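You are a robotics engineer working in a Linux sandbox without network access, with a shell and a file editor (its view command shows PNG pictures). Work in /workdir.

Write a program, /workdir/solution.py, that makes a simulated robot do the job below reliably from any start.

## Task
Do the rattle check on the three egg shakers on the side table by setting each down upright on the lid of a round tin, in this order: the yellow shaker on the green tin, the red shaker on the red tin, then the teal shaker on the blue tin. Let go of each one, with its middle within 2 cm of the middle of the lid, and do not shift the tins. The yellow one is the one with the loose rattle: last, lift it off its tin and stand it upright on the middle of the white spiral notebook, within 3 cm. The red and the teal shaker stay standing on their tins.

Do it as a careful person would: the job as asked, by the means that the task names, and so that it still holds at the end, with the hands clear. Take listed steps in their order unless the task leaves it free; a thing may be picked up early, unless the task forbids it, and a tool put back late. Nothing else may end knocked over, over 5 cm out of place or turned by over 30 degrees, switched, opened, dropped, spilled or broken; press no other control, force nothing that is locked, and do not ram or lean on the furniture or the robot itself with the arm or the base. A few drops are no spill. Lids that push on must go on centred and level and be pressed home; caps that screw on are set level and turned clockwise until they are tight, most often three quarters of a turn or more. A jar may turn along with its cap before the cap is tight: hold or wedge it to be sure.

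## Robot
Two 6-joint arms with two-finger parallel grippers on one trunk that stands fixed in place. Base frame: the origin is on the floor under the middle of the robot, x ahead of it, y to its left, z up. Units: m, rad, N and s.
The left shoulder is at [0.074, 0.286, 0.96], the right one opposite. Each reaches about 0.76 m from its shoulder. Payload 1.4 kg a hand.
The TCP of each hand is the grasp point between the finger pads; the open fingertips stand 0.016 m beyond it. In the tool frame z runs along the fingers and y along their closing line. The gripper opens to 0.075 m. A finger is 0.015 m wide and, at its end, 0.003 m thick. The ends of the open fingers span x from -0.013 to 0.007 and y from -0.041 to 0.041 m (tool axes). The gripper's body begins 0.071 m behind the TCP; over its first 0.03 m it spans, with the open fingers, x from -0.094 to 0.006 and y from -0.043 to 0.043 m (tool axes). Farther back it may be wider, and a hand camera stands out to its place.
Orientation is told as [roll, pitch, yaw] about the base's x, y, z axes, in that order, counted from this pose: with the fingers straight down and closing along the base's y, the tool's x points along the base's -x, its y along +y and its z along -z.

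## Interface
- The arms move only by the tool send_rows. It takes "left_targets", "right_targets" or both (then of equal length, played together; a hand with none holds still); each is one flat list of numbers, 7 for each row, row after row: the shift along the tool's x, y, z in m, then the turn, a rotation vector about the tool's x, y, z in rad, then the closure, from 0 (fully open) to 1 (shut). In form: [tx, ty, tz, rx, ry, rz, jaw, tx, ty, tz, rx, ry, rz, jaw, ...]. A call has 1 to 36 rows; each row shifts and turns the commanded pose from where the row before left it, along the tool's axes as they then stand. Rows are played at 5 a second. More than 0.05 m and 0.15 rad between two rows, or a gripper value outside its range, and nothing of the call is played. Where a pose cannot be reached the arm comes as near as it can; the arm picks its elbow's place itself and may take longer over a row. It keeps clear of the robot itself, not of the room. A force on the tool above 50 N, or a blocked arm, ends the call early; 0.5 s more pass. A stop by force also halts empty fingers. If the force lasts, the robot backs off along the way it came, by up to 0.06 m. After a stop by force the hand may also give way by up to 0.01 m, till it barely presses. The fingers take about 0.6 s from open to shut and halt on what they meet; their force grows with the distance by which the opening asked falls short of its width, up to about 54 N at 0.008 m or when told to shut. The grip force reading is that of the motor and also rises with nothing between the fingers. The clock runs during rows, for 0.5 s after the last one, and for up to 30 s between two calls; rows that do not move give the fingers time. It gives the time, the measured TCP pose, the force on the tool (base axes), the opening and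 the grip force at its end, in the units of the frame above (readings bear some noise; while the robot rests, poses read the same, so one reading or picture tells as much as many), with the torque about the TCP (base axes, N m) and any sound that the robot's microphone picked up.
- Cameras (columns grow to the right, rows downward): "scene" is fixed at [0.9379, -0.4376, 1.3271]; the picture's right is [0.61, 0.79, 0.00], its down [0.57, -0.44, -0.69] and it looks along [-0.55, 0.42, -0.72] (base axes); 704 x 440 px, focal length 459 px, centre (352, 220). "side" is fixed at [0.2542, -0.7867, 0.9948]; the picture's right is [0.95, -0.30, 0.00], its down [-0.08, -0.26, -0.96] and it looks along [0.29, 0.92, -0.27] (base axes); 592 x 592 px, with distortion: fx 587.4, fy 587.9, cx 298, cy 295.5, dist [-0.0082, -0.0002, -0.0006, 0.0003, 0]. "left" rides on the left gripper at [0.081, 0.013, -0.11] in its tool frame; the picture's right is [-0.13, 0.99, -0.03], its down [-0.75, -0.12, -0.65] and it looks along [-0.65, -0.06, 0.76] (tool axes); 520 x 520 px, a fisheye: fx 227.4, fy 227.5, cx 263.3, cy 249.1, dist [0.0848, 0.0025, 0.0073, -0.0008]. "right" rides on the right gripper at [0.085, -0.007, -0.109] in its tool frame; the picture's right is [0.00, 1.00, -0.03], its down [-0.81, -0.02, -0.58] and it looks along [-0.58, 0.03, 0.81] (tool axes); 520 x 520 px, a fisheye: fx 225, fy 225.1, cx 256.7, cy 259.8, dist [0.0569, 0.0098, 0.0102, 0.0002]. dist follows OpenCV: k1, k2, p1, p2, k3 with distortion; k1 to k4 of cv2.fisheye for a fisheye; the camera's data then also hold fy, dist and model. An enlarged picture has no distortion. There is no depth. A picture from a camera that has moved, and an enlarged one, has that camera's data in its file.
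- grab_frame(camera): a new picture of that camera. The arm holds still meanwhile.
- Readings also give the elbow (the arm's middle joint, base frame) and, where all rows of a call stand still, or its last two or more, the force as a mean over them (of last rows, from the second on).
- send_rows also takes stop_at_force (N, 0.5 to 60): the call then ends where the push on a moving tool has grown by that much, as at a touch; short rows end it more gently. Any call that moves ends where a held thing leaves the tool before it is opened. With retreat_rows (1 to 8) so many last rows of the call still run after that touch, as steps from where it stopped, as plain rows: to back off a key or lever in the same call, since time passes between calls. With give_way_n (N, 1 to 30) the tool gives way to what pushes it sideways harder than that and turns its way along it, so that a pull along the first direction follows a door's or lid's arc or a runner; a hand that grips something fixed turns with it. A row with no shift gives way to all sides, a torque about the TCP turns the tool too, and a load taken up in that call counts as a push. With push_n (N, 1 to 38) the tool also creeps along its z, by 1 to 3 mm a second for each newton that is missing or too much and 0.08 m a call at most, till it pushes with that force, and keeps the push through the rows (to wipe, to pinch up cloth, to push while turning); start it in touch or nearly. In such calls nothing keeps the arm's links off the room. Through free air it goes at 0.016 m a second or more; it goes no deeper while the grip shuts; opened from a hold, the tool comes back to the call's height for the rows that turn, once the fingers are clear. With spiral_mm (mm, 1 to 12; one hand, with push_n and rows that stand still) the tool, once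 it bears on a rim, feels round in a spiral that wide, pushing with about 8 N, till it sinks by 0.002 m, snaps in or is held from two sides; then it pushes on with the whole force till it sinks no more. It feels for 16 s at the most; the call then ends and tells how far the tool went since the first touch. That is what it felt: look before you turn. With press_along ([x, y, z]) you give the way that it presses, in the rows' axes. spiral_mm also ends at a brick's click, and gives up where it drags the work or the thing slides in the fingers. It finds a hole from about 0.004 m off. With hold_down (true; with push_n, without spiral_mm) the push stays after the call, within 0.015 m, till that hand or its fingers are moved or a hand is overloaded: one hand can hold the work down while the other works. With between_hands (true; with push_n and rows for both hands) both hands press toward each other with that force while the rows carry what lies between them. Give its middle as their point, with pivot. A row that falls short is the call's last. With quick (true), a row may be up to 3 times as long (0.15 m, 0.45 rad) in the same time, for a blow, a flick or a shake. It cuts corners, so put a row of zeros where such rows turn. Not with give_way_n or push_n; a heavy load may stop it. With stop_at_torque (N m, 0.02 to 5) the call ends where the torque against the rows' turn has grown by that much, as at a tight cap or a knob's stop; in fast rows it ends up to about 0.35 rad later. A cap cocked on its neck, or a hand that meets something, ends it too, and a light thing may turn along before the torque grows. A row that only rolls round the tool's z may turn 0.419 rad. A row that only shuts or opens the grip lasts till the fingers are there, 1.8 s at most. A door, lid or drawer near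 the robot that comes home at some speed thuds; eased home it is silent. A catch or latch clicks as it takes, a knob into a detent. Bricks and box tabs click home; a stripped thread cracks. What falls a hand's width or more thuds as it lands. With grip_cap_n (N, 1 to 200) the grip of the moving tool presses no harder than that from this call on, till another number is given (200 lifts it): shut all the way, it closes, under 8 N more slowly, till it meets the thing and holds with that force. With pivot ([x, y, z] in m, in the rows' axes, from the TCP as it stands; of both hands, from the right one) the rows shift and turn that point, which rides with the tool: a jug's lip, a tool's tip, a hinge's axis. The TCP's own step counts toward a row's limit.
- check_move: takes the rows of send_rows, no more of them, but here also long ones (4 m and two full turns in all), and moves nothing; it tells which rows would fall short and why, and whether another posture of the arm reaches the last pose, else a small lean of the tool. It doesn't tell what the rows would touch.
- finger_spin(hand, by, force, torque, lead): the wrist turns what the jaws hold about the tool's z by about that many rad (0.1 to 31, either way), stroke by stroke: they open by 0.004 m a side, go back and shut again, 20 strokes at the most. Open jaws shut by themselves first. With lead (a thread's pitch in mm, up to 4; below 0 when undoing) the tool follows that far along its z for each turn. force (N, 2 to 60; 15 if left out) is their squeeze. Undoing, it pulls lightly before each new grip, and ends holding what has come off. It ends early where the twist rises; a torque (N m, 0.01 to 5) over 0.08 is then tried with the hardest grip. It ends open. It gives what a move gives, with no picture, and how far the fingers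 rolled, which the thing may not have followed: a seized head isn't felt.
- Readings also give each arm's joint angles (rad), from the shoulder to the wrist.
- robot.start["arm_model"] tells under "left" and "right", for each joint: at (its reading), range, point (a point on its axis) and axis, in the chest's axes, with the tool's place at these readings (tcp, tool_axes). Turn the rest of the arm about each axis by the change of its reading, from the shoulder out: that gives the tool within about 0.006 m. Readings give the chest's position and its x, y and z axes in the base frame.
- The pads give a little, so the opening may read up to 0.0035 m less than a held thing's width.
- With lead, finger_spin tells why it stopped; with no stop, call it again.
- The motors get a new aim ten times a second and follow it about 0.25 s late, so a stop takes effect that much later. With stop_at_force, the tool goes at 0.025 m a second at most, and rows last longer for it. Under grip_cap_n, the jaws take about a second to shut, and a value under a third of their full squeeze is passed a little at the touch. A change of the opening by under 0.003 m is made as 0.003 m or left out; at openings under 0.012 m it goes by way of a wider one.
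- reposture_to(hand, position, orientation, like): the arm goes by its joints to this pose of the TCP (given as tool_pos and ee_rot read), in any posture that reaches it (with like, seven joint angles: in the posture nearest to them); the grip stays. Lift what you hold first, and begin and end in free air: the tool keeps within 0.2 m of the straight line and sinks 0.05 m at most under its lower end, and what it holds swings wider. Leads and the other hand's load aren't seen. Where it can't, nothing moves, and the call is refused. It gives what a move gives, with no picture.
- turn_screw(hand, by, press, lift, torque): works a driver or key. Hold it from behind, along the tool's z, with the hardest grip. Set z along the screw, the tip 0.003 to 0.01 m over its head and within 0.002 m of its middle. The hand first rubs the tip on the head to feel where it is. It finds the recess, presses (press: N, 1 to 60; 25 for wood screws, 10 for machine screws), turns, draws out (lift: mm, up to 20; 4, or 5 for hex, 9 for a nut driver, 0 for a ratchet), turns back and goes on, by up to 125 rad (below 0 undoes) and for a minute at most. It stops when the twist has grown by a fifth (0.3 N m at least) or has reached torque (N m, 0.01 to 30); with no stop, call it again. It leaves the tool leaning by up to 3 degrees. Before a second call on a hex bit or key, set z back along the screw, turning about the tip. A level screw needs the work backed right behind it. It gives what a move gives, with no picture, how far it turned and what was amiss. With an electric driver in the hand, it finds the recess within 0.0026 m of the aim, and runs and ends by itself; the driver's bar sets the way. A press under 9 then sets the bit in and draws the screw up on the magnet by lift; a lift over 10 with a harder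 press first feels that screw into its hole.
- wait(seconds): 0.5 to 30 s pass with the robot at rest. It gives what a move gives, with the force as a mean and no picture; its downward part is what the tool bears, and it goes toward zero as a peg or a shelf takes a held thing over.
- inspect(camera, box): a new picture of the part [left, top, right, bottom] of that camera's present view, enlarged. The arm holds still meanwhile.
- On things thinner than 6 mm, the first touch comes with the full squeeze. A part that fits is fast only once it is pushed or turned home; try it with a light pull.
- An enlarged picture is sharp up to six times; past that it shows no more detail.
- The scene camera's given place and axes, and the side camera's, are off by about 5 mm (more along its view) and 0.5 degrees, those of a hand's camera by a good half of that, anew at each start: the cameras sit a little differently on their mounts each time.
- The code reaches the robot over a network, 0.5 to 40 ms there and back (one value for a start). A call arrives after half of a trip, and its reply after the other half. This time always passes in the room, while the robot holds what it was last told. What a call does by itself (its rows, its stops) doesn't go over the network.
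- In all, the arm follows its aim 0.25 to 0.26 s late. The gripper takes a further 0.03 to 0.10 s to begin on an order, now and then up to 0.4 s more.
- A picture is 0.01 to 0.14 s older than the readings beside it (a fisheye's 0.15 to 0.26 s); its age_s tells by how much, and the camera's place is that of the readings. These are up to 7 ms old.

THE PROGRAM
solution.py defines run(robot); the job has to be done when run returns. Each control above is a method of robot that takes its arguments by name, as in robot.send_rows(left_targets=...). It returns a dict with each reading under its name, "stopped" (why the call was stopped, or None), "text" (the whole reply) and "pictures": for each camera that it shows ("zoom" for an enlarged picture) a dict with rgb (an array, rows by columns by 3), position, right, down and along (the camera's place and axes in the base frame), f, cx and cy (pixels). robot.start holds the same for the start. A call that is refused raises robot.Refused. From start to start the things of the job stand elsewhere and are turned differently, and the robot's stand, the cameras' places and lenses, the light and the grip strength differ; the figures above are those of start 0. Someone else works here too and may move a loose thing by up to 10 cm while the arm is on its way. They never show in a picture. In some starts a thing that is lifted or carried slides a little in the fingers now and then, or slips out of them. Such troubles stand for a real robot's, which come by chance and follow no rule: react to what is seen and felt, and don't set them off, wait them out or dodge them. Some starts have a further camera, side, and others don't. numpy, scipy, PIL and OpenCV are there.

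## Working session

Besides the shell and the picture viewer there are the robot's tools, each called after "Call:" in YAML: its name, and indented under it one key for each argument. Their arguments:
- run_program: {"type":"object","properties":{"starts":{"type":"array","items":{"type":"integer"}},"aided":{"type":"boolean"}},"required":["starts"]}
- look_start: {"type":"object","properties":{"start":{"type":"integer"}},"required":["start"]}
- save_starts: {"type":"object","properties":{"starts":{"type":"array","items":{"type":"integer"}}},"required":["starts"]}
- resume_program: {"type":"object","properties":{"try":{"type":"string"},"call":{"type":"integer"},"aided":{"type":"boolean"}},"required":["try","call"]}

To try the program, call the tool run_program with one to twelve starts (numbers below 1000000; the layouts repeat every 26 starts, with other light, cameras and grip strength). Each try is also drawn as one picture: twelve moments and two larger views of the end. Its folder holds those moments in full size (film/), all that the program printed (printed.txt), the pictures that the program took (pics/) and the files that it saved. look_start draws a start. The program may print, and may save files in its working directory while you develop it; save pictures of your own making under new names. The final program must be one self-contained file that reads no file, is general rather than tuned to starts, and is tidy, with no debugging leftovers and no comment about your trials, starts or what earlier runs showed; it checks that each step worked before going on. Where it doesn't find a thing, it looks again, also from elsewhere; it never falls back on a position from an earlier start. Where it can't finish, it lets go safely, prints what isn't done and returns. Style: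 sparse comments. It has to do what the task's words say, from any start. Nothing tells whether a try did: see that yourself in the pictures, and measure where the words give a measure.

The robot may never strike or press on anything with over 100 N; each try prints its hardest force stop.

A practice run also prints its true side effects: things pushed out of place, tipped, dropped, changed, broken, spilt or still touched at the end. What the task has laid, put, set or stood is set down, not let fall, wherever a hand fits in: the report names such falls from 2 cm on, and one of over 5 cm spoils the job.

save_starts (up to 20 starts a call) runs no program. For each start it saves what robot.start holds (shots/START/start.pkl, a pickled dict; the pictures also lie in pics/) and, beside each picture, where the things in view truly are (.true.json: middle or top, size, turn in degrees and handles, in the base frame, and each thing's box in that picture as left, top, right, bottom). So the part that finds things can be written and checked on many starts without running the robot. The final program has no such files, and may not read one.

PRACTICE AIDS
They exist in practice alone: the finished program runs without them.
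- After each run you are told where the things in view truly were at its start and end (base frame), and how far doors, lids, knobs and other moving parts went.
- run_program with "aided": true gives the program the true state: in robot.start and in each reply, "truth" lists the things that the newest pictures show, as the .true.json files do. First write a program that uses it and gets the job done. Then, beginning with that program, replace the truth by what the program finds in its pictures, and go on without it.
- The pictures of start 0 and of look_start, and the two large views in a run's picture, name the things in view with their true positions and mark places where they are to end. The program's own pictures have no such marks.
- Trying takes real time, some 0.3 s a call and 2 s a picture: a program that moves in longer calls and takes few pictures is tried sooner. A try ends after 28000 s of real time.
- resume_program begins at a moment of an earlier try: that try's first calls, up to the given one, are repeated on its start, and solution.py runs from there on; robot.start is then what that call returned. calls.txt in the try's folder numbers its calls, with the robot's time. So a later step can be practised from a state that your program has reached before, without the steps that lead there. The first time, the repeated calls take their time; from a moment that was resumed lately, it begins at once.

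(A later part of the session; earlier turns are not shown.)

```bash
cd /workdir && cat src/a_kin.py src/d_hand.py src/e_plan.py
```

```text
from collections import namedtuple
from contextlib import suppress

import cv2
import numpy as np
from scipy.linalg import block_diag
from scipy.spatial import ConvexHull, cKDTree
from scipy.spatial.transform import Rotation

UP = np.array([0.0, 0.0, 1.0])
FINGERS_DOWN = np.diag([-1.0, 1.0, -1.0])


def unit(v):
    return v / np.linalg.norm(v, axis=-1, keepdims=True)


def distance(a, b):
    """Distance seen from above."""
    return np.linalg.norm(a[..., :2] - b[..., :2], axis=-1)


def turn(rotvec):
    return Rotation.from_rotvec(rotvec).as_matrix()


def rotvec(matrix):
    return Rotation.from_matrix(matrix).as_rotvec()


def wrap(angle):
    return (angle + np.pi) % (2 * np.pi) - np.pi


def attitude(heading, tilt, roll=0.0):
    """Tool axes with the fingers leaning by tilt from straight down toward heading."""
    angles = np.stack(np.broadcast_arrays(heading, -np.asarray(tilt), roll), -1)
    return Rotation.from_euler("ZYZ", angles).as_matrix() @ FINGERS_DOWN


def tool_pose(reading, side):
    axes = Rotation.from_euler("xyz", reading[side + "_ee_rot"]).as_matrix() @ FINGERS_DOWN
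    return np.array(reading[side + "_tool_pos"], float), axes


class Kinematics:
    """Closed-form, elbow-up postures of one arm, for many tool poses at once."""

    def __init__(self, start, side):
        model = start["arm_model"][side]
        chest = np.array(start["chest position"])
        point, axis = np.array(model["point"]) + chest, np.array(model["axis"])
        tcp, axes = np.array(model["tcp"]) + chest, np.array(model["tool_axes"])
        wrist = point[6] + axis[6] * ((point[5] - point[6]) @ axis[6])
        self.wrist = axes.T @ (wrist - tcp)
        self.base = np.r_[point[0, :2], point[1, 2]]
        self.offset = np.linalg.norm(point[1] - self.base)
        self.upper = np.linalg.norm(point[3] - point[1])
        self.fore = np.linalg.norm(point[4] - point[3])
        self.neck = np.linalg.norm(wrist - point[4])
        used = [0, 1, 3, 4, 5, 6]
        self.limits = np.array(model["range"])[used]
        outward = np.cross(axes[:, 2], axis[4])
        self.sign = np.sign([axis[0, 2], 1, 1, 1, axis[5] @ outward, axis[6] @ axes[:, 2]])
        self.zero = np.zeros(6)
        self.zero = np.array(model["at"])[used] - self.solve(tcp[None], axes[None])["joints"][0]

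    def solve(self, tcp, axes):
        wrist = tcp + axes @ self.wrist
        out = unit((wrist - self.base) * [1, 1, 0])
        across = np.cross(UP, out)
        fingers = axes[:, :, 2]
        sideways = np.sum(fingers * across, 1)
        neck = unit(fingers - sideways[:, None] * across)
        knuckle = wrist - self.neck * neck
        shoulder = self.base + self.offset * out
        ahead, above = np.sum((knuckle - shoulder) * out, 1), (knuckle - shoulder)[:, 2]
        span = np.hypot(ahead, above)
        a, b = self.upper, self.fore
        bend = np.arccos(np.clip((span**2 - a * a - b * b) / (2 * a * b), -1, 1))
        rise = np.arctan2(above, ahead) + np.arctan2(b * np.sin(bend), a + b * np.cos(bend))
        dip = np.arctan2(-neck[:, 2], np.sum(neck * out, 1))
        outward = np.cross(neck, across)
        roll = np.arctan2(np.sum(outward * axes[:, :, 1], 1), -np.sum(outward * axes[:, :, 0], 1))
        joints = self.zero + self.sign * np.stack(
            [np.arctan2(out[:, 1], out[:, 0]), -rise, bend, rise - bend + dip,
             np.arcsin(np.clip(sideways, -1, 1)), roll], 1)
        elbow = shoulder + a * (np.cos(rise)[:, None] * out + np.sin(rise)[:, None] * UP)
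        spins = np.stack([0 * out + UP, across, across, across, outward, fingers], 1)
        pivots = np.stack([0 * out + self.base, shoulder, elbow, knuckle, wrist, wrist], 1)
        return {
            "joints": joints,
            "spare_reach": a + b - span,
            "spare_angle": np.minimum(joints - self.limits[:, 0], self.limits[:, 1] - joints).min(1),
            "jacobian": np.concatenate([np.cross(spins, tcp[:, None] - pivots), spins], 2),
            "elbow": elbow, "knuckle": knuckle, "wrist": wrist, "outward": outward,
        }


OPENING = 0.075
GRIP_FORCE, SET_FORCE = 18, 1.5
FINGER_BALLS = np.array([[0.003, 0.038, 0.012, 0.004], [-0.009, 0.038, 0.012, 0.004], [0.002, 0.041, -0.008, 0.005],
                         [-0.02, 0.041, -0.008, 0.005], [-0.002, 0.048, -0.035, 0.008], [-0.035, 0.046, -0.035, 0.008],
                         [-0.004, 0.058, -0.062, 0.01], [-0.045, 0.052, -0.065, 0.012], [-0.087, 0.045, -0.066, 0.008]])
BODY_BALLS = np.array([[-0.008, y, -0.082, 0.015] for y in (-0.03, 0, 0.03)]
                      + [[-0.078, y, -0.087, 0.018] for y in (-0.028, 0.028)] + [[-0.044, 0, -0.12, 0.032]])


def between(start, goal, shares):
    shares = np.asarray(shares)[:, None]
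    return start[0] + shares * (goal[0] - start[0]), start[1] @ turn(shares * rotvec(start[1].T @ goal[1]))


class Hand:
    """One arm: its motion, its camera and its shape."""

    def __init__(self, robot, world, side):
        self.robot, self.world, self.side = robot, world, side
        self.kinematics = Kinematics(robot.start, side)
        self.read = self.aim = tool_pose(robot.start, side)
        self.width, self.closure = robot.start[side + "_gripper_width"], 0.0
        picture = robot.start["pictures"].get(side) or self.picture()
        view, (tcp, axes) = View(picture), self.read
        self.given = axes.T @ (view.position - tcp), axes.T @ view.axes
        if self.width < OPENING - 0.002:
            self.grip(0.0)
            picture = self.picture()
        self.mount = seat_camera(View(picture), *self.given), self.given[1]
        self.first_view = self.view(picture)
        cube = self.given[0] - 0.014 * self.given[1][:, 2]
        corners = cube + 0.011 * (2 * np.mgrid[:2, :2, :2].reshape(3, -1).T - 1) @ self.given[1].T
        stick = np.linspace(cube, BODY_BALLS[-1, :3], 6)[1:4]
        self.shape = np.r_[FINGER_BALLS, FINGER_BALLS * [1, -1, 1, 1], BODY_BALLS, [np.append(cube, 0.013)],
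                           np.c_[corners, [0.002] * 8], np.c_[stick, [0.008] * 3]]
        self.radii = np.r_[self.shape[:, 3], 0.035, 0.038, 0.045, 0.04, 0.04, 0.055, 0.045]

    def jacobian(self, tcp, axes):
        return self.kinematics.solve(tcp.reshape(-1, 3), axes.reshape(-1, 3, 3))["jacobian"].reshape(*tcp.shape[:-1], 6, 6)

    @property
    def pose(self):
        return self.world.correct(self.side, self.read, self.jacobian(*self.read), self.world.state)

    def reading(self, pose):
        """What the arm reads when the tool truly is at pose."""
        return self.world.correct(self.side, pose, self.jacobian(*pose), -self.world.state)

    def picture(self):
        return self.robot.grab_frame(camera=self.side)["pictures"][self.side]

    def view(self, picture=None):
        view = View(picture or self.picture(), self.side)
        axes = view.axes @ self.given[1].T
        view.tool, view.mount = (view.position - axes @ self.given[0], axes), self.mount
        self.read, view.jacobian = view.tool, self.jacobian(*view.tool)
        return view

    def posture(self, tcp, axes):
        return self.kinematics.solve(*self.reading((tcp, axes)))

    def balls(self, tcp, axes):
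        """Middles of the balls that cover the hand and the arm, for each pose."""
        arm = self.posture(tcp, axes)
        knuckle, elbow = arm["knuckle"], arm["elbow"]
        wrist = tcp + axes @ self.kinematics.wrist
        links = [wrist, wrist + 0.068 * arm["outward"], knuckle, (2 * knuckle + elbow) / 3, (knuckle + 2 * elbow) / 3,
                 elbow, (elbow + self.kinematics.base) / 2]
        return np.concatenate([tcp[:, None] + self.shape[:, :3] @ axes.transpose(0, 2, 1), np.stack(links, 1)], 1)

    def balls_now(self):
        return self.balls(self.pose[0][None], self.pose[1][None])[0]

    def send(self, rows, **options):
        """Plays the rows; tells whether the arm came through."""
        for first in range(0, len(rows), 36):
            flat = [float(value) for row in rows[first:first + 36] for value in row]
            reply = self.robot.send_rows(**{self.side + "_targets": flat}, **options)
            self.read, self.width = tool_pose(reply, self.side), reply[self.side + "_gripper_width"]
            if reply["stopped"] or "as far as" in reply["text"]: note("   !! cut short", reply["stopped"], [l[-90:] for l in reply["text"].split("\n") if "row" in l], self.read[0] - self.aim[0])  #dbg
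            if reply["stopped"]:
                self.aim = self.read
                return False
        return True

    def still(self, count):
        return [[0] * 6 + [self.closure]] * count

    def follow(self, aims, speed):
        """Moves through poses that are given as the arm reads them, easing into and out of each leg."""
        rows = []
        for aim in aims:
            way, angle = np.linalg.norm(aim[0] - self.aim[0]), np.linalg.norm(rotvec(self.aim[1].T @ aim[1]))
            count = max(int(np.ceil(5 * max(way / speed, angle / 0.45))), 1)
            for tcp, axes in zip(*between(self.aim, aim, (1 - np.cos(np.linspace(0, np.pi, count + 1)[1:])) / 2)):
                rows.append([*(tcp - self.aim[0]) @ self.aim[1], *rotvec(self.aim[1].T @ axes), self.closure])
                self.aim = tcp, axes
        if self.send(rows + self.still(1)) and np.linalg.norm(self.read[0] - self.aim[0]) < 0.03:
            return True
        self.aim = self.read
        return False

    def travel(self, poses, speed):
        return self.follow([self.reading(pose) for pose in poses], speed)

    def nudge(self, shift, axes=None, speed=0.04):
        """Shifts the aim, and turns it by what the tool lacks of axes. This works off the joints' slack."""
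        lack = np.zeros(3) if axes is None else 0.7 * rotvec(axes @ self.pose[1].T)
        tcp, axes = self.aim[0] + shift, turn(lack) @ self.aim[1]
        arm = self.kinematics.solve(tcp[None], axes[None])
        out = unit((arm["knuckle"][0] - self.kinematics.base) * [1, 1, 0])
        return self.follow([(tcp + 1.2 * min(arm["spare_reach"][0] - 0.0005, 0) * out, axes)], speed)

    def press_down(self, gap):
        """Creeps down till what is held bears lightly on something. Gives how far the tool sank."""
        top, down = self.read[0][2], [float(value) for value in -UP @ self.aim[1]]
        self.send(self.still(4 + int(max(gap, 0) / 0.003)), push_n=SET_FORCE, press_along=down)
        slack = np.clip(self.aim[0] - self.read[0], [-0.004, -0.004, -0.005], [0.004, 0.004, -0.005])
        self.aim = self.read[0] + slack, self.aim[1]
        return top - self.read[0][2]

    def grip(self, closure):
        self.closure = closure
        self.send(self.still(4), grip_cap_n=GRIP_FORCE)


Grip = namedtuple("Grip", "middle axis")
Stand = namedtuple("Stand", "cost pose offset")
Plan = namedtuple("Plan", "cost hand grip pick place goal")
Goal = namedtuple("Goal", "support spot axis")
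HOPELESS, DETOUR = 60.0, 8.0
APPROACH = 0.09


def shortfall(value, wanted):
    return np.maximum(1 - value / wanted, 0)


class Planner:
    """Chooses the arm, the grip, the poses and the ways, clear of the things, the wall and the robot."""

    def __init__(self, world, hands):
        self.world, self.hands = world, hands
        self.visited = np.concatenate([np.c_[hand.balls_now()[:, :2], hand.radii] for hand in hands])
        self.bounds = None
        self.ground = []

    def bound_room(self):
        """The wall lies outside the hull of the table's top, the things and the robot as it started."""
        world = self.world
        things = [np.append(world.place(name)[:2], 0.09 if name == BOOK else 0.04) for name in world.known]
        self.ground += [thing[:2] for thing in things]
        chest = [[x, y, 0.02] for x in (-0.04, 0.16) for y in (-0.43, 0.43)]
        discs = np.array([*self.visited, *things, *chest])
        rims = discs[:, None, :2] + discs[:, None, 2:] * ring_points([(1, 0)], UP, 12)[:, :2]
        self.bounds = ConvexHull(np.r_[rims.reshape(-1, 2), world.wood]).equations

    def gaps(self, balls, skip=()):
        """How far each point is from the table, the things on it and the robot's chest."""
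        world, height = self.world, balls[..., 2]
        chest = np.abs(balls - [0.06, 0, 0]) - [0.11, 0.44, 0.865]
        gap = np.minimum(height - world.table, np.linalg.norm(np.maximum(chest, 0), axis=-1) - 0.01)
        for name in world.known - set(skip):
            place = world.place(name)
            aside, above, rounding = distance(balls, place), height - place[2], 0
            if name == BOOK:
                aside, above = world.book_gap(balls) - 0.005, above - 0.003
            elif name in TINS:
                aside = aside - TIN_RADIUS * world.tin_scale
            elif world.upright(name):
                above, rounding = above - 0.007, EGG_RADIUS * world.egg_scale
            else:
                rounding = EGG_HEIGHT / 2 * world.egg_scale
            outside = np.hypot(np.maximum(aside, 0), np.maximum(above, 0))
            gap = np.minimum(gap, outside + np.minimum(np.maximum(aside, above), 0) - rounding)
        return gap

    def costs(self, hand, tcp, axes, skip=()):
        arm = hand.posture(tcp, axes)
        cost = np.full(len(tcp), np.inf)
        able = (arm["spare_reach"] > 0.0015) & (arm["spare_angle"] > 0.04)
        if able.any():
            balls = hand.balls(tcp[able], axes[able])
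            gap = self.gaps(balls, skip) - hand.radii
            fingers, rest = gap[:, :2 * len(FINGER_BALLS)].min(1), gap[:, 2 * len(FINGER_BALLS):].min(1)
            beyond = ((balls[..., :2] @ self.bounds[:, :2].T + self.bounds[:, 2]).max(2) + hand.radii).max(1)
            sight = tcp[able, None] + np.outer(np.linspace(0.3, 0.8, 4), hand.mount[0]) @ axes[able].transpose(0, 2, 1)
            cost[able] = (3 * np.minimum(shortfall(self.gaps(sight, skip).min(1), 0.015), 1) ** 2
                          + 8 * shortfall(rest, 0.035) ** 3 + 80 * shortfall(rest, 0.008) ** 2
                          + 3 * shortfall(fingers, 0.01) ** 2 + 30 * shortfall(fingers, 0.003) ** 2
                          + (np.maximum(beyond + 0.015, 0) / 0.015) ** 2
                          + 2 * shortfall(arm["spare_reach"][able], 0.016) ** 2
                          + 2 * shortfall(arm["spare_angle"][able], 0.25) ** 2
                          + 0.25 * arm["joints"][able, 5] ** 2 + 0.8 * (arm["joints"][able, 4] - np.pi / 2) ** 2)
        return cost

    def grips(self, tilts):
        """Ways to hold a shaker by its widest ring, cheapest first. The fingertips give more reach."""
        options = []
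        for tilt in np.radians(tilts):
            axis, cost = UP @ attitude(0, tilt), min(2 * (tilt - 0.55) ** 2, 1)
            for ring, extra in [([-0.001, 0, 0.003], 0), ([0.0015, 0, 0.008], 1)]:
                options.append((cost + extra, Grip(ring + 0.0035 * self.world.egg_scale * axis, axis)))
        return sorted(options, key=lambda option: option[0])

    @staticmethod
    def turns_about(grip, axis):
        """All the tool's attitudes in which the held shaker's axis points along axis."""
        first = frame_about(axis, UP).T @ frame_about(grip.axis, np.cross(grip.axis, [0, 1, 0]))
        return turn(np.outer(np.radians(np.arange(0, 360, 5)), axis)) @ first

    def pick(self, hand, grip, egg, middle, axis):
        axes = self.turns_about(grip, axis)
        tcp = middle - axes @ grip.middle
        cost = self.costs(hand, tcp, axes, [egg]) + 8 * axes[:, 2, 1] ** 2
        above = hand.posture(tcp + APPROACH * UP, axes)
        cost[(above["spare_reach"] < 0) | (above["spare_angle"] < 0.02)] = np.inf
        best = np.argmin(cost)
        return Stand(cost[best], (tcp[best], axes[best]), None)

    def spot(self, goal):
        if goal.spot is None:
            return self.world.place(goal.support)
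        return np.append(goal.spot, self.world.level(goal.support))

    def middle(self, goal):
        return self.spot(goal) + UP * self.world.egg_scale * egg_rise(goal.axis)

    def place(self, hand, grip, egg, goal, limit=HOPELESS):
        """Far out, the shaker may be set a little short of the spot and on the rim of its foot."""
        middle = self.middle(goal)
        out = unit((middle - hand.kinematics.base) * [1, 1, 0])
        level = self.turns_about(grip, goal.axis)
        arm = hand.posture(middle - level @ grip.middle, level)
        level = level[(arm["spare_reach"] > -0.04) & (arm["spare_angle"] > -0.2)]
        best = Stand(limit, None, None)
        for lean in np.radians([0, 3, 6, 9]):
            for short in (0, 0.004, 0.008, 0.011, 0.014):
                extra = (lean / 0.08) ** 2 + (short / 0.008) ** 2
                if extra >= best.cost or not len(level):
                    break
                axes = turn(lean * np.cross(out, UP)) @ level
                tcp = middle - out * (short + np.sin(lean) * EGG_HEIGHT / 2) - axes @ grip.middle
                cost = self.costs(hand, tcp, axes, [egg]) + extra
                i = np.argmin(cost)
                if cost[i] < best.cost:
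                    best = Stand(cost[i], (tcp[i], axes[i]), -short * out)
        return best if best.pose else None

    def direct(self, egg, middle, axis, goal, limit=HOPELESS):
        """The best single move of a shaker that stands or lies so, or None."""
        tilts = range(-4, 62, 2) if min(axis[2], goal.axis[2]) > 0.9 else range(-65, 61, 5)
        tilts = range(-180, 180, 12) if max(axis[2], goal.axis[2]) < 0.9 else tilts
        best = None
        for extra, grip in self.grips(tilts):
            for hand in self.hands if extra < limit else ():
                pick = self.pick(hand, grip, egg, middle, axis)
                left = limit - extra - pick.cost
                place = self.place(hand, grip, egg, goal, left) if left > 0 else None
                if place:
                    limit = extra + pick.cost + place.cost
                    best = Plan(limit, hand, grip, pick.pose, place.pose, goal)
        return best

    def free_spots(self, egg):
        """Roomy places on the bare table among the things, the nearer ones first."""
        world, hull = self.world, ConvexHull(self.ground)
        low, high = hull.min_bound - 0.01, hull.max_bound
        spots = np.mgrid[low[0]:high[0]:0.01, low[1]:high[1]:0.01].reshape(2, -1).T
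        spots = spots[(spots @ hull.equations[:, :2].T + hull.equations[:, 2]).max(1) < 0.01]
        room = np.min([world.book_gap(spots) + 0.01 if name == BOOK else distance(spots, world.place(name)) - 0.03
                       for name in world.known - {egg}], 0)
        far = np.min([distance(spots, hand.kinematics.base) for hand in self.hands], 0)
        chosen = []
        for i in np.argsort(far - 4 * np.minimum(room, 0.07)):
            if room[i] > 0.04 and all(distance(spots[i], spot) > 0.07 for spot in chosen):
                chosen.append(spots[i])
        return chosen[:3]

    def plan(self, egg, goal):
        """The next move toward goal. It may end on a free spot, where the shaker is taken with another grip."""
        self.bound_room()
        middle, axis = self.world.place(egg), self.world.axis[egg]
        best = self.direct(egg, middle, axis, goal) if self.world.upright(egg) else None
        limit = (best.cost if best else HOPELESS) - DETOUR
        spots = self.free_spots(egg) if limit > 0 else []
        for lying in (False, True):
            for spot in spots[:2 if lying else 3]:
                standing = Goal(TABLE, spot, UP)
                for way in directions([90], range(0, 360, 30)) if lying else [UP]:
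                    via = Goal(TABLE, spot, way)
                    second = self.direct(egg, self.middle(via), way, standing if lying else goal, limit)
                    first = second and self.direct(egg, middle, axis, via, limit - second.cost)
                    if first:
                        best, limit = first, first.cost + second.cost
            limit = (best.cost if best else HOPELESS) - DETOUR
            if self.world.upright(egg) or limit <= 0:
                break
        return best

    def hover(self, hand, pose, egg):
        """The least height over pose at which the hand has room to err and its camera looks down on the spot."""
        heights = np.array([0.018, 0.03, 0.045, 0.06, 0.075])
        tcp, axes = pose[0] + np.outer(heights, UP), np.tile(pose[1], (len(heights), 1, 1))
        gap = (self.gaps(hand.balls(tcp, axes), [egg]) - hand.radii).min(1)
        good = (gap > 0.018) & (heights + (pose[1] @ hand.mount[0])[2] > 0.022)
        return heights[np.argmax(good)] if good.any() else heights[-1]

    def route(self, hand, goal, skip=(), grip=None):
        """Poses that lead up, across and down to goal. A held shaker is kept as low as is safe."""
        start = hand.pose
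        aside = frame_about(UP, goal[0] - start[0])[0]
        halfway = [part[0] for part in between(start, goal, [0.5])]
        best = np.inf, None
        for height in self.world.table + np.array([0.05, 0.062, 0.075, 0.09, 0.11, 0.135, 0.16, 0.2, 0.26]):
            for bow in (0, 0.03, -0.03, 0.06, -0.06, 0.1, -0.1):
                way = [(np.append(tcp[:2], max(tcp[2], height)), axes)
                       for tcp, axes in (start, (halfway[0] + bow * aside, halfway[1]), goal)] + [goal]
                cost = 8 * abs(bow) + (25 if grip else 3) * (height - self.world.table)
                if cost >= best[0]:
                    continue
                legs = [between(a, b, np.linspace(0, 1, 10)) for a, b in zip(way, way[1:3])]
                tcp, axes = map(np.concatenate, zip(*legs))
                gap = (self.gaps(hand.balls(tcp, axes), skip) - hand.radii).min()
                if grip:
                    lower_half = tcp + axes @ grip.middle - 0.007 * UP
                    gap = min(gap, self.gaps(lower_half, skip).min() - EGG_RADIUS * self.world.egg_scale + 0.008)
                cost += self.costs(hand, tcp, axes, skip).mean() + 25 * shortfall(gap, 0.026) ** 2
                if cost < best[0]:
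                    best = cost, way if bow else [way[0], way[2], goal]
        note("   route", round(best[0], 1), best[1] and [(w[0] - [0, 0, self.world.table]).round(3) for w in best[1]])  #dbg
        return best[1] if best[0] < HOPELESS else None

    def parking(self, idle, worker, poses):
        """A pose in which the idle arm leaves room for the worker's poses, or None if it is best where it is."""
        legs = [between(a, b, np.linspace(0, 1, 4)) for a, b in zip([worker.pose] + poses, poses)]
        tcp, axes = map(np.concatenate, zip(*legs))
        swept = np.r_[worker.balls(tcp, axes), worker.balls(tcp[3:] + 0.12 * UP, axes[3:])]
        tree = cKDTree(swept.reshape(-1, 3))

        def room(balls):
            return (tree.query(balls)[0] - idle.radii).min(-1) - 0.045

        if room(idle.balls_now()) > 0.05:
            return None
        heading, out, height = np.mgrid[-1.6:1.6:0.1, 0.24:0.37:0.04, 0:0.09:0.04].reshape(3, -1)
        tcp = idle.kinematics.base + np.c_[out * np.cos(heading), out * np.sin(heading), height - 0.04]
        axes = attitude(heading, 0.15)
        cost = self.costs(idle, tcp, axes) + 30 * shortfall(room(idle.balls(tcp, axes)), 0.1) ** 2
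        best = np.argmin(cost + 4 * np.linalg.norm(tcp - idle.pose[0], axis=1))
        return tcp[best], axes[best]
```

```bash
cd /workdir && cat src/c_world.py; cat tmp/dbg.py; cat tmp/build.sh
```

```text
def directions(tilts, headings):
    tilt, heading = np.radians(np.meshgrid(tilts, headings)).reshape(2, -1)
    return np.c_[np.sin(tilt) * np.cos(heading), np.sin(tilt) * np.sin(heading), np.cos(tilt)]


def egg_rise(axis):
    """Height of a shaker's middle over its lowest point, at scale 1."""
    return max(r * np.hypot(axis[0], axis[1]) - z * axis[2] for r, z in EGG_RINGS)


class World:
    """Kalman filter over the table's height, the things' sizes and places, and each camera's and arm's error."""

    GATE = 30.0
    ARM_DOUBT = np.array([0.002] * 3 + [0.015, 0.02, 0.025, 0.025, 0.025, 0.025])
    ARM_PLAY = np.array([0.0005] * 3 + [0.0015, 0.0015, 0.0015, 0.002, 0.002, 0.002])
    ARM_DRIFT = np.array([0.004] * 3 + [0.007, 0.006, 0.008, 0.012, 0.012, 0.012])

    def __init__(self):
        doubts = {TABLE: [0.15], "scale": [0.015, 0.015]}
        doubts.update({name: [0.2, 0.2, 0] for name in EGGS + TINS})
        doubts.update({name: [0.004, 0.004, 0.007, 0.006, 0.006, 0.006] for name in FIXED_CAMERAS})
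        doubts.update({name: self.ARM_DOUBT for name in SIDES})
        ends = np.cumsum([len(doubt) for doubt in doubts.values()])
        self.part = {name: slice(end - len(doubts[name]), end) for name, end in zip(doubts, ends)}
        self.cov = np.diag(np.concatenate(list(doubts.values())) ** 2)
        self.cov[self.part["scale"], self.part["scale"]] += 0.07**2
        self.state = np.zeros(len(self.cov))
        self.state[:3] = 0.6, 0.985, 1
        self.rests_on = {name: TABLE for name in EGGS}
        self.axis = {name: UP for name in EGGS + TINS}
        self.known, self.seen, self.held = set(), {}, None
        self.book_sightings, self.book_xy, self.book_turn = [], None, None
        self.wood = np.zeros((0, 2))
        self.last_tool = {}

    table = property(lambda self: self.state[0])
    egg_scale = property(lambda self: self.state[1])
    tin_scale = property(lambda self: self.state[2])
    book_size = property(lambda self: BOOK_SIZE * self.state[2])

    def scale(self, name, state=None):
        return (self.state if state is None else state)[1 if name in EGGS else 2]

    def level(self, support, state=None):
        state = self.state if state is None else state
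        return state[0] + state[2] * {TABLE: 0, BOOK: BOOK_SIZE[2]}.get(support, TIN_HEIGHT)

    def upright(self, name):
        return self.axis[name][2] > 0.99

    def place(self, name, state=None):
        """A shaker's middle, or the middle of a lid's or the notebook's top."""
        state = self.state if state is None else state
        if name == BOOK:
            return np.append(self.book_xy, self.level(BOOK, state))
        if name in TINS:
            return state[self.part[name]] + UP * self.level(name, state)
        height = self.level(self.rests_on[name], state) + state[1] * egg_rise(self.axis[name])
        return state[self.part[name]] + UP * height

    def correct(self, side, pose, jacobian, state):
        """Moves tool poses by an arm's error: a shift, and a turn of each joint."""
        error = state[self.part[side]]
        twist = error[3:] @ jacobian
        return pose[0] + error[:3] + twist[..., :3], turn(twist[..., 3:]) @ pose[1]

    def camera(self, view, state=None):
        state = self.state if state is None else state
        if view.tool is None:
            error = state[self.part[view.source]]
            return view.position + view.axes @ error[:3], view.axes @ turn(error[3:])
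        tcp, axes = self.correct(view.source, view.tool, view.jacobian, state)
        return tcp + axes @ view.mount[0], axes @ view.mount[1]

    def located(self, outline):
        eye, axes = self.camera(outline.view)
        return eye + axes @ outline.place * self.scale(outline.name)

    def book_gap(self, xy):
        local = (xy[..., :2] - self.book_xy) @ turn([0, 0, self.book_turn])[:2, :2]
        over = np.abs(local) - self.book_size[:2] / 2
        return np.linalg.norm(np.maximum(over, 0), axis=-1) + np.minimum(over.max(-1), 0)

    def support_at(self, xy):
        for tin in self.known & set(TINS):
            if distance(xy, self.place(tin)) < (TIN_RADIUS + 0.004) * self.tin_scale:
                return tin
        return BOOK if BOOK in self.known and self.book_gap(xy) < 0 else TABLE

    def support_for(self, outline):
        """What a shaker seen so rests on: the surface that agrees best with its apparent size."""
        eye, spot = self.camera(outline.view)[0], self.located(outline)
        stretches = np.linspace(0.92, 1.08, 33)
        spots = eye + np.outer(stretches, spot - eye)
        supports = [self.support_at(s) for s in spots]
        off = spots[:, 2] - self.egg_scale * egg_rise(self.axis[outline.name]) - [self.level(s) for s in supports]
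        return supports[np.argmin((off / 0.004) ** 2 + ((stretches - 1) / 0.025) ** 2)]

    def misfit(self, outlines, state):
        cameras = {view: self.camera(view, state) for view in {o.view for o in outlines}}
        errors = []
        for o in outlines:
            eye, axes = cameras[o.view]
            u, v, depth = o.frame @ ((self.place(o.name, state) - eye) @ axes) / self.scale(o.name, state)
            zoom = o.far / max(depth, 0.02)
            errors += [u * zoom, v * zoom, (zoom - 1) * o.radius]
        return np.array(errors)

    def weigh(self, outlines, freed):
        """The filter's update with the freed things' places forgotten, and how badly each outline fits the rest."""
        prior, cov = self.state.copy(), self.cov.copy()
        for name in freed:
            part = self.part[name]
            nearest = min((o for o in outlines if o.name == name), key=lambda o: o.far)
            prior[part] = self.located(nearest) * [1, 1, 0]
            cov[part] = cov[:, part] = 0
            cov[part, part] = np.diag([0.2, 0.2, 0 if self.upright(name) else 0.01]) ** 2
        noise = block_diag(*[o.spread * (1 if o.clear or o.close_up else 4) for o in outlines])
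        used = {TABLE, "scale"} | {o.name for o in outlines} | {o.view.source for o in outlines}
        state, steps = prior, 1e-6 * np.eye(len(prior))
        for _ in range(8):
            error = self.misfit(outlines, state)
            slope = np.zeros((len(error), len(state)))
            for i in np.r_[tuple(self.part[name] for name in used)]:
                slope[:, i] = (self.misfit(outlines, state + steps[i]) - error) / 1e-6
            weight = np.linalg.inv(slope @ cov @ slope.T + noise)
            pull = weight @ (error + slope @ (prior - state))
            state, before = prior - cov @ slope.T @ pull, state
            if np.abs(state - before).max() < 0.001:
                break
        blocks = [slice(i, i + 3) for i in range(0, len(error), 3)]
        badness = [pull[b] @ np.linalg.solve(weight[b, b], pull[b]) for b in blocks]
        cov = cov - cov @ slope.T @ weight @ slope @ cov
        return state, (cov + cov.T) / 2, badness

    def absorb(self, outlines):
        """Takes in the outlines that agree. A clear one that disagrees means that its thing has been moved."""
        outlines, freed, rested = list(outlines), set(), dict(self.rests_on)

        def free(outline):
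            freed.add(outline.name)
            if outline.name in EGGS:
                self.rests_on[outline.name] = self.support_for(outline)

        for outline in sorted(outlines, key=lambda o: -o.far):
            if outline.name not in self.known:
                free(outline)
        while outlines:
            state, cov, badness = self.weigh(outlines, freed & {o.name for o in outlines})
            worst = outlines[int(np.argmax(badness))]
            if max(badness) < self.GATE:
                self.state, self.cov = state, cov
                break
            note("   misfit", worst.view.source, worst.name, round(max(badness)), worst.clear, worst.name in freed)  #dbg
            if worst.clear and worst.name not in freed:
                free(worst)
            else:
                outlines.remove(worst)
        names = {o.name for o in outlines}
        self.rests_on.update({name: rested[name] for name in EGGS if name not in names})
        self.known |= names
        self.seen.update({o.name: o for o in sorted(outlines, key=lambda o: o.merit)})

    def on_table(self, outline):
        spot, eye = self.located(outline), self.camera(outline.view)[0]
        slack = 0.03 + 0.1 * np.linalg.norm(spot - eye) + 2 * np.sqrt(self.cov[0, 0])
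        near = not self.known or min(distance(spot, self.place(name)) for name in self.known) < 0.5
        return near and abs(spot[2] - self.table - 0.03) < slack

    def sight(self, view, name, axis):
        """The thing's outline: where it is expected, or else wherever a clear one shows."""
        eye, axes = self.camera(view)
        up, axis = UP @ axes, axis @ axes
        expected = None
        if name in self.known:
            seed = (self.place(name) - eye) @ axes / self.scale(name)
            if view.shows(seed) and np.linalg.norm(seed) > NEAREST:
                expected = Outline(view, name, seed, up, axis)
                if expected.clear or (expected.close_up and expected.likely):
                    return expected
        found = [Outline(view, name, seed, up, axis) for seed in blob_seeds(view, name)]
        found = [o for o in found if o.clear and self.on_table(o)]
        if found:
            return max(found, key=lambda o: o.merit)
        return expected if expected and expected.likely else None

    def drift(self, view):
        tcp, axes = self.last_tool.get(view.source, view.tool)
        way = np.linalg.norm(view.tool[0] - tcp) + 0.2 * np.linalg.norm(rotvec(axes.T @ view.tool[1]))
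        part = self.part[view.source]
        self.cov[part, part] += np.diag(self.ARM_PLAY**2 + way * self.ARM_DRIFT**2)
        self.last_tool[view.source] = view.tool

    def loosen(self, name, doubt):
        self.cov[self.part[name], self.part[name]] += np.diag([doubt, doubt, 0 if self.upright(name) else doubt]) ** 2

    def observe(self, views):
        for view in views:
            if view.tool is not None:
                self.drift(view)
        names = [name for name in TINS + EGGS if name != self.held]
        for name in names:
            self.loosen(name, 0.0004)
        self.seen = {}
        self.absorb(filter(None, (self.sight(view, name, self.axis[name]) for view in views for name in names)))
        self.place_book()

    def observe_attitude(self, views, egg):
        """Finds a shaker anew, whichever way it stands or lies."""
        rough = [self.axis[egg], UP, *directions([90], range(0, 180, 45))]
        sights = [list(filter(None, (self.sight(view, egg, axis) for axis in rough))) for view in views]
        seeds = [max(found, key=lambda o: o.merit) for found in sights if found]
        if not seeds:
            return

        def outlines(axis):
            return [Outline(o.view, egg, o.place, o.up, axis @ self.camera(o.view)[1]) for o in seeds]

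        def fit(axis):
            return np.mean([o.support for o in outlines(axis)])

        best = max(directions(range(55, 180, 24), range(0, 360, 24)), key=fit)
        for step in (0.18, 0.09, 0.05):
            best = max([best, *unit(best + ring_points([(step, 0)], best, 6))], key=fit)
        note("   attitude", [o.view.source for o in seeds], best.round(2), "fit %.2f flipped %.2f upright %.2f" % (fit(best), fit(-best), fit(UP)))  #dbg
        self.axis[egg] = best if fit(best) > fit(UP) + 0.04 else UP
        self.known.discard(egg)
        self.seen.pop(egg, None)
        self.absorb(o for o in outlines(self.axis[egg]) if o.likely)

    def put(self, egg, middle, axis, support):
        """Notes where a shaker was let go."""
        part = self.part[egg]
        self.held, self.rests_on[egg], self.axis[egg] = None, support, UP if axis[2] > 0.9 else axis
        self.state[part] = middle * [1, 1, 0]
        self.cov[part] = self.cov[:, part] = 0
        self.loosen(egg, 0.008)

    def observe_book(self, view):
        eye, axes = self.camera(view)
        others = self.known - {BOOK}
        if not others or eye[2] < self.table + 0.09:
            return
        if BOOK in self.known:
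            middle, reach = self.place(BOOK), 0.15
        else:
            middle, reach = np.append(np.mean([self.place(n)[:2] for n in others], 0), self.level(BOOK)), 0.4
        score, xy, angle = fit_book(TopView(view, (eye, axes), middle, reach + 0.19, 0.002), self.book_size, reach)
        note("   book", view.source, round(score, 2), xy)  #dbg
        if score < 0.55:
            return
        ray = unit(np.append(xy, middle[2]) - eye)
        sighting = Sighting(((score - 0.5) * ray[2]) ** 2, view, ray @ axes, angle)
        if BOOK in self.known and distance(xy, self.book_xy) > 0.02:
            if score < 0.7 and sighting.trust < max(s.trust for s in self.book_sightings):
                return
            self.book_sightings = []
        self.book_sightings.append(sighting)
        self.known.add(BOOK)
        self.seen[BOOK] = sighting
        self.place_book()

    def place_book(self):
        """Places the notebook by its sightings, with what is now known of the cameras and the table."""
        if self.book_sightings:
            rays = [(eye, axes @ s.ray) for s in self.book_sightings for eye, axes in [self.camera(s.view)]]
            spots = [eye + ray * (self.level(BOOK) - eye[2]) / ray[2] for eye, ray in rays]
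            self.book_xy = np.average(spots, 0, [s.trust for s in self.book_sightings])[:2]
            self.book_turn = max(self.book_sightings, key=lambda s: s.trust).angle

    def observe_wood(self, view):
        """Adds the bare wood round the things to the map of the table's top."""
        places = np.array([self.place(name) for name in self.known - {BOOK}])
        top = TopView(view, self.camera(view), np.append(places.mean(0)[:2], self.table), 0.4, 0.005)
        near = distance(top.xy[:, :, None], places).min(2)
        wood = cv2.morphologyEx((top.wood() & (near < 0.16)).astype(np.uint8), cv2.MORPH_OPEN, np.ones((3, 3)))
        labels = cv2.connectedComponents(wood, connectivity=4)[1]
        sizes = np.bincount(labels[near < 0.07], minlength=2)
        cells = top.xy[labels == 1 + np.argmax(sizes[1:])]
        self.wood = np.unique(np.rint(np.r_[self.wood, cells] * 200), axis=0) / 200

import pickle,time
np.set_printoptions(precision=4,suppress=True,linewidth=250)
NOTES=[];REC={}
def note(*a): NOTES.append(' '.join(map(str,a)))
class Recorder:
    def __init__(s,robot):
        s.robot=robot;s.start=dict(robot.start);s.Refused=robot.Refused;s.calls=[];REC['r']=s;s.truth=robot.start.get('truth');s.time=0;s.t0=time.process_time()
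        if NOSIDE and int(abs(s.start['pictures']['scene']['position'][0])*1e4+.5)%2: s.start['pictures']={k:v for k,v in s.start['pictures'].items() if k!='side'};note('no side camera')
    def __getattr__(s,name):
        def call(**kw):
            r=s.tamper(name,kw) or getattr(s.robot,name)(**kw);s.calls.append((name,kw,r));s.time=r.get('time',s.time)
            if r.get('pictures'): s.truth=r.get('truth')
            for k in r:
                if 'sound' in k or 'heard' in k: note('   !! sound',k,r[k])
            return r
        return call
    def tamper(s,name,kw):
        key=[k for k in kw if k.endswith('_targets')]
        if not DROP or not key or len(kw)>1: return
        rows=np.reshape(kw[key[0]],(-1,7))
        if rows[0,6]<1 or np.linalg.norm(rows[:,:3],axis=1).sum()<0.09: return
        rng=REC.setdefault('rng',np.random.default_rng(DROP+int(abs(s.start['pictures']['scene']['position'][1])*1e4)))
        REC.setdefault('due',rng.integers(4));REC['due']-=1
        if REC['due']!=-1: return
        n=rng.integers(3,len(rows)-1);rows=rows[:n+1].copy();rows[-1,6]=0.15
        s.robot.send_rows(**{key[0]:[float(x) for x in rows.ravel()]})
        r=dict(s.robot.send_rows(**{key[0]:[0,0,0,0,0,0,1]*4}));r['stopped']='test drop';return r
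    def close(s):
        note('END time',s.time,'calls',len(s.calls),'cpu %.0f'%(time.process_time()-s.t0))
        open('notes.txt','w').write('\n'.join(NOTES)+'\n');pickle.dump((s.start,s.calls),open('rec.pkl','wb'))
def report(job,tag,egg=None):
    w=job.world;r=REC['r'];o=f'  [{len(r.calls)} t{r.time}] {tag} '+','.join(n[0]+n.split()[-1][0]+('' if n==BOOK or w.seen[n].clear else '?') for n in w.seen)
    h=job.hand
    if h: o+=f' z{(h.pose[0][2]-w.table)*1000:.0f} off {((h.pose[0]-h.read[0])*1000).round(0)}'
    T=[t for t in r.truth or [] if 'size' in t]
    tins=[t for t in T if t['name'].endswith(' tin')];eggs=[t for t in T if t['name']=='egg shaker']
    if tins: o+=f" dh{(w.table-tins[0]['foot_top_z'][0])*1000:.1f} sc {w.egg_scale:.3f} {w.tin_scale:.3f}"
    if eggs and h:
        t=min(eggs,key=lambda t:np.linalg.norm(t['centre']-(w.place(egg) if egg else h.pose[0])));o+=f" | egg {t['centre']} tilt {t['tilt']}"
        if egg: o+=f" est tilt {np.degrees(np.arccos(w.axis[egg][2])):.0f} on {w.rests_on[egg]} err {((w.place(egg)-t['centre'])*1000).round(1)}"
        if tins: o+=f" up {(t['centre'][2]-t['size'][2]/2-tins[0]['foot_top_z'][0])*1000:.1f}"
        if w.held: o+=f" est-true {((h.pose[0]+h.pose[1]@job.grip.middle-t['centre'])*1000).round(1)} esttilt {np.degrees(np.arccos(min(1,(h.pose[1]@job.grip.axis)[2]))):.0f}"
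    note(o)
NOSIDE=True
DROP=0
#!/bin/bash
# build.sh [final]
cd /workdir
if [ "$1" = final ]; then cat src/[a-f]_*.py | grep -v '#dbg' > solution.py; else cat src/[a-f]_*.py tmp/dbg.py > solution.py; fi
python3 -c "import ast;ast.parse(open('/workdir/solution.py').read())" && wc -l solution.py
```

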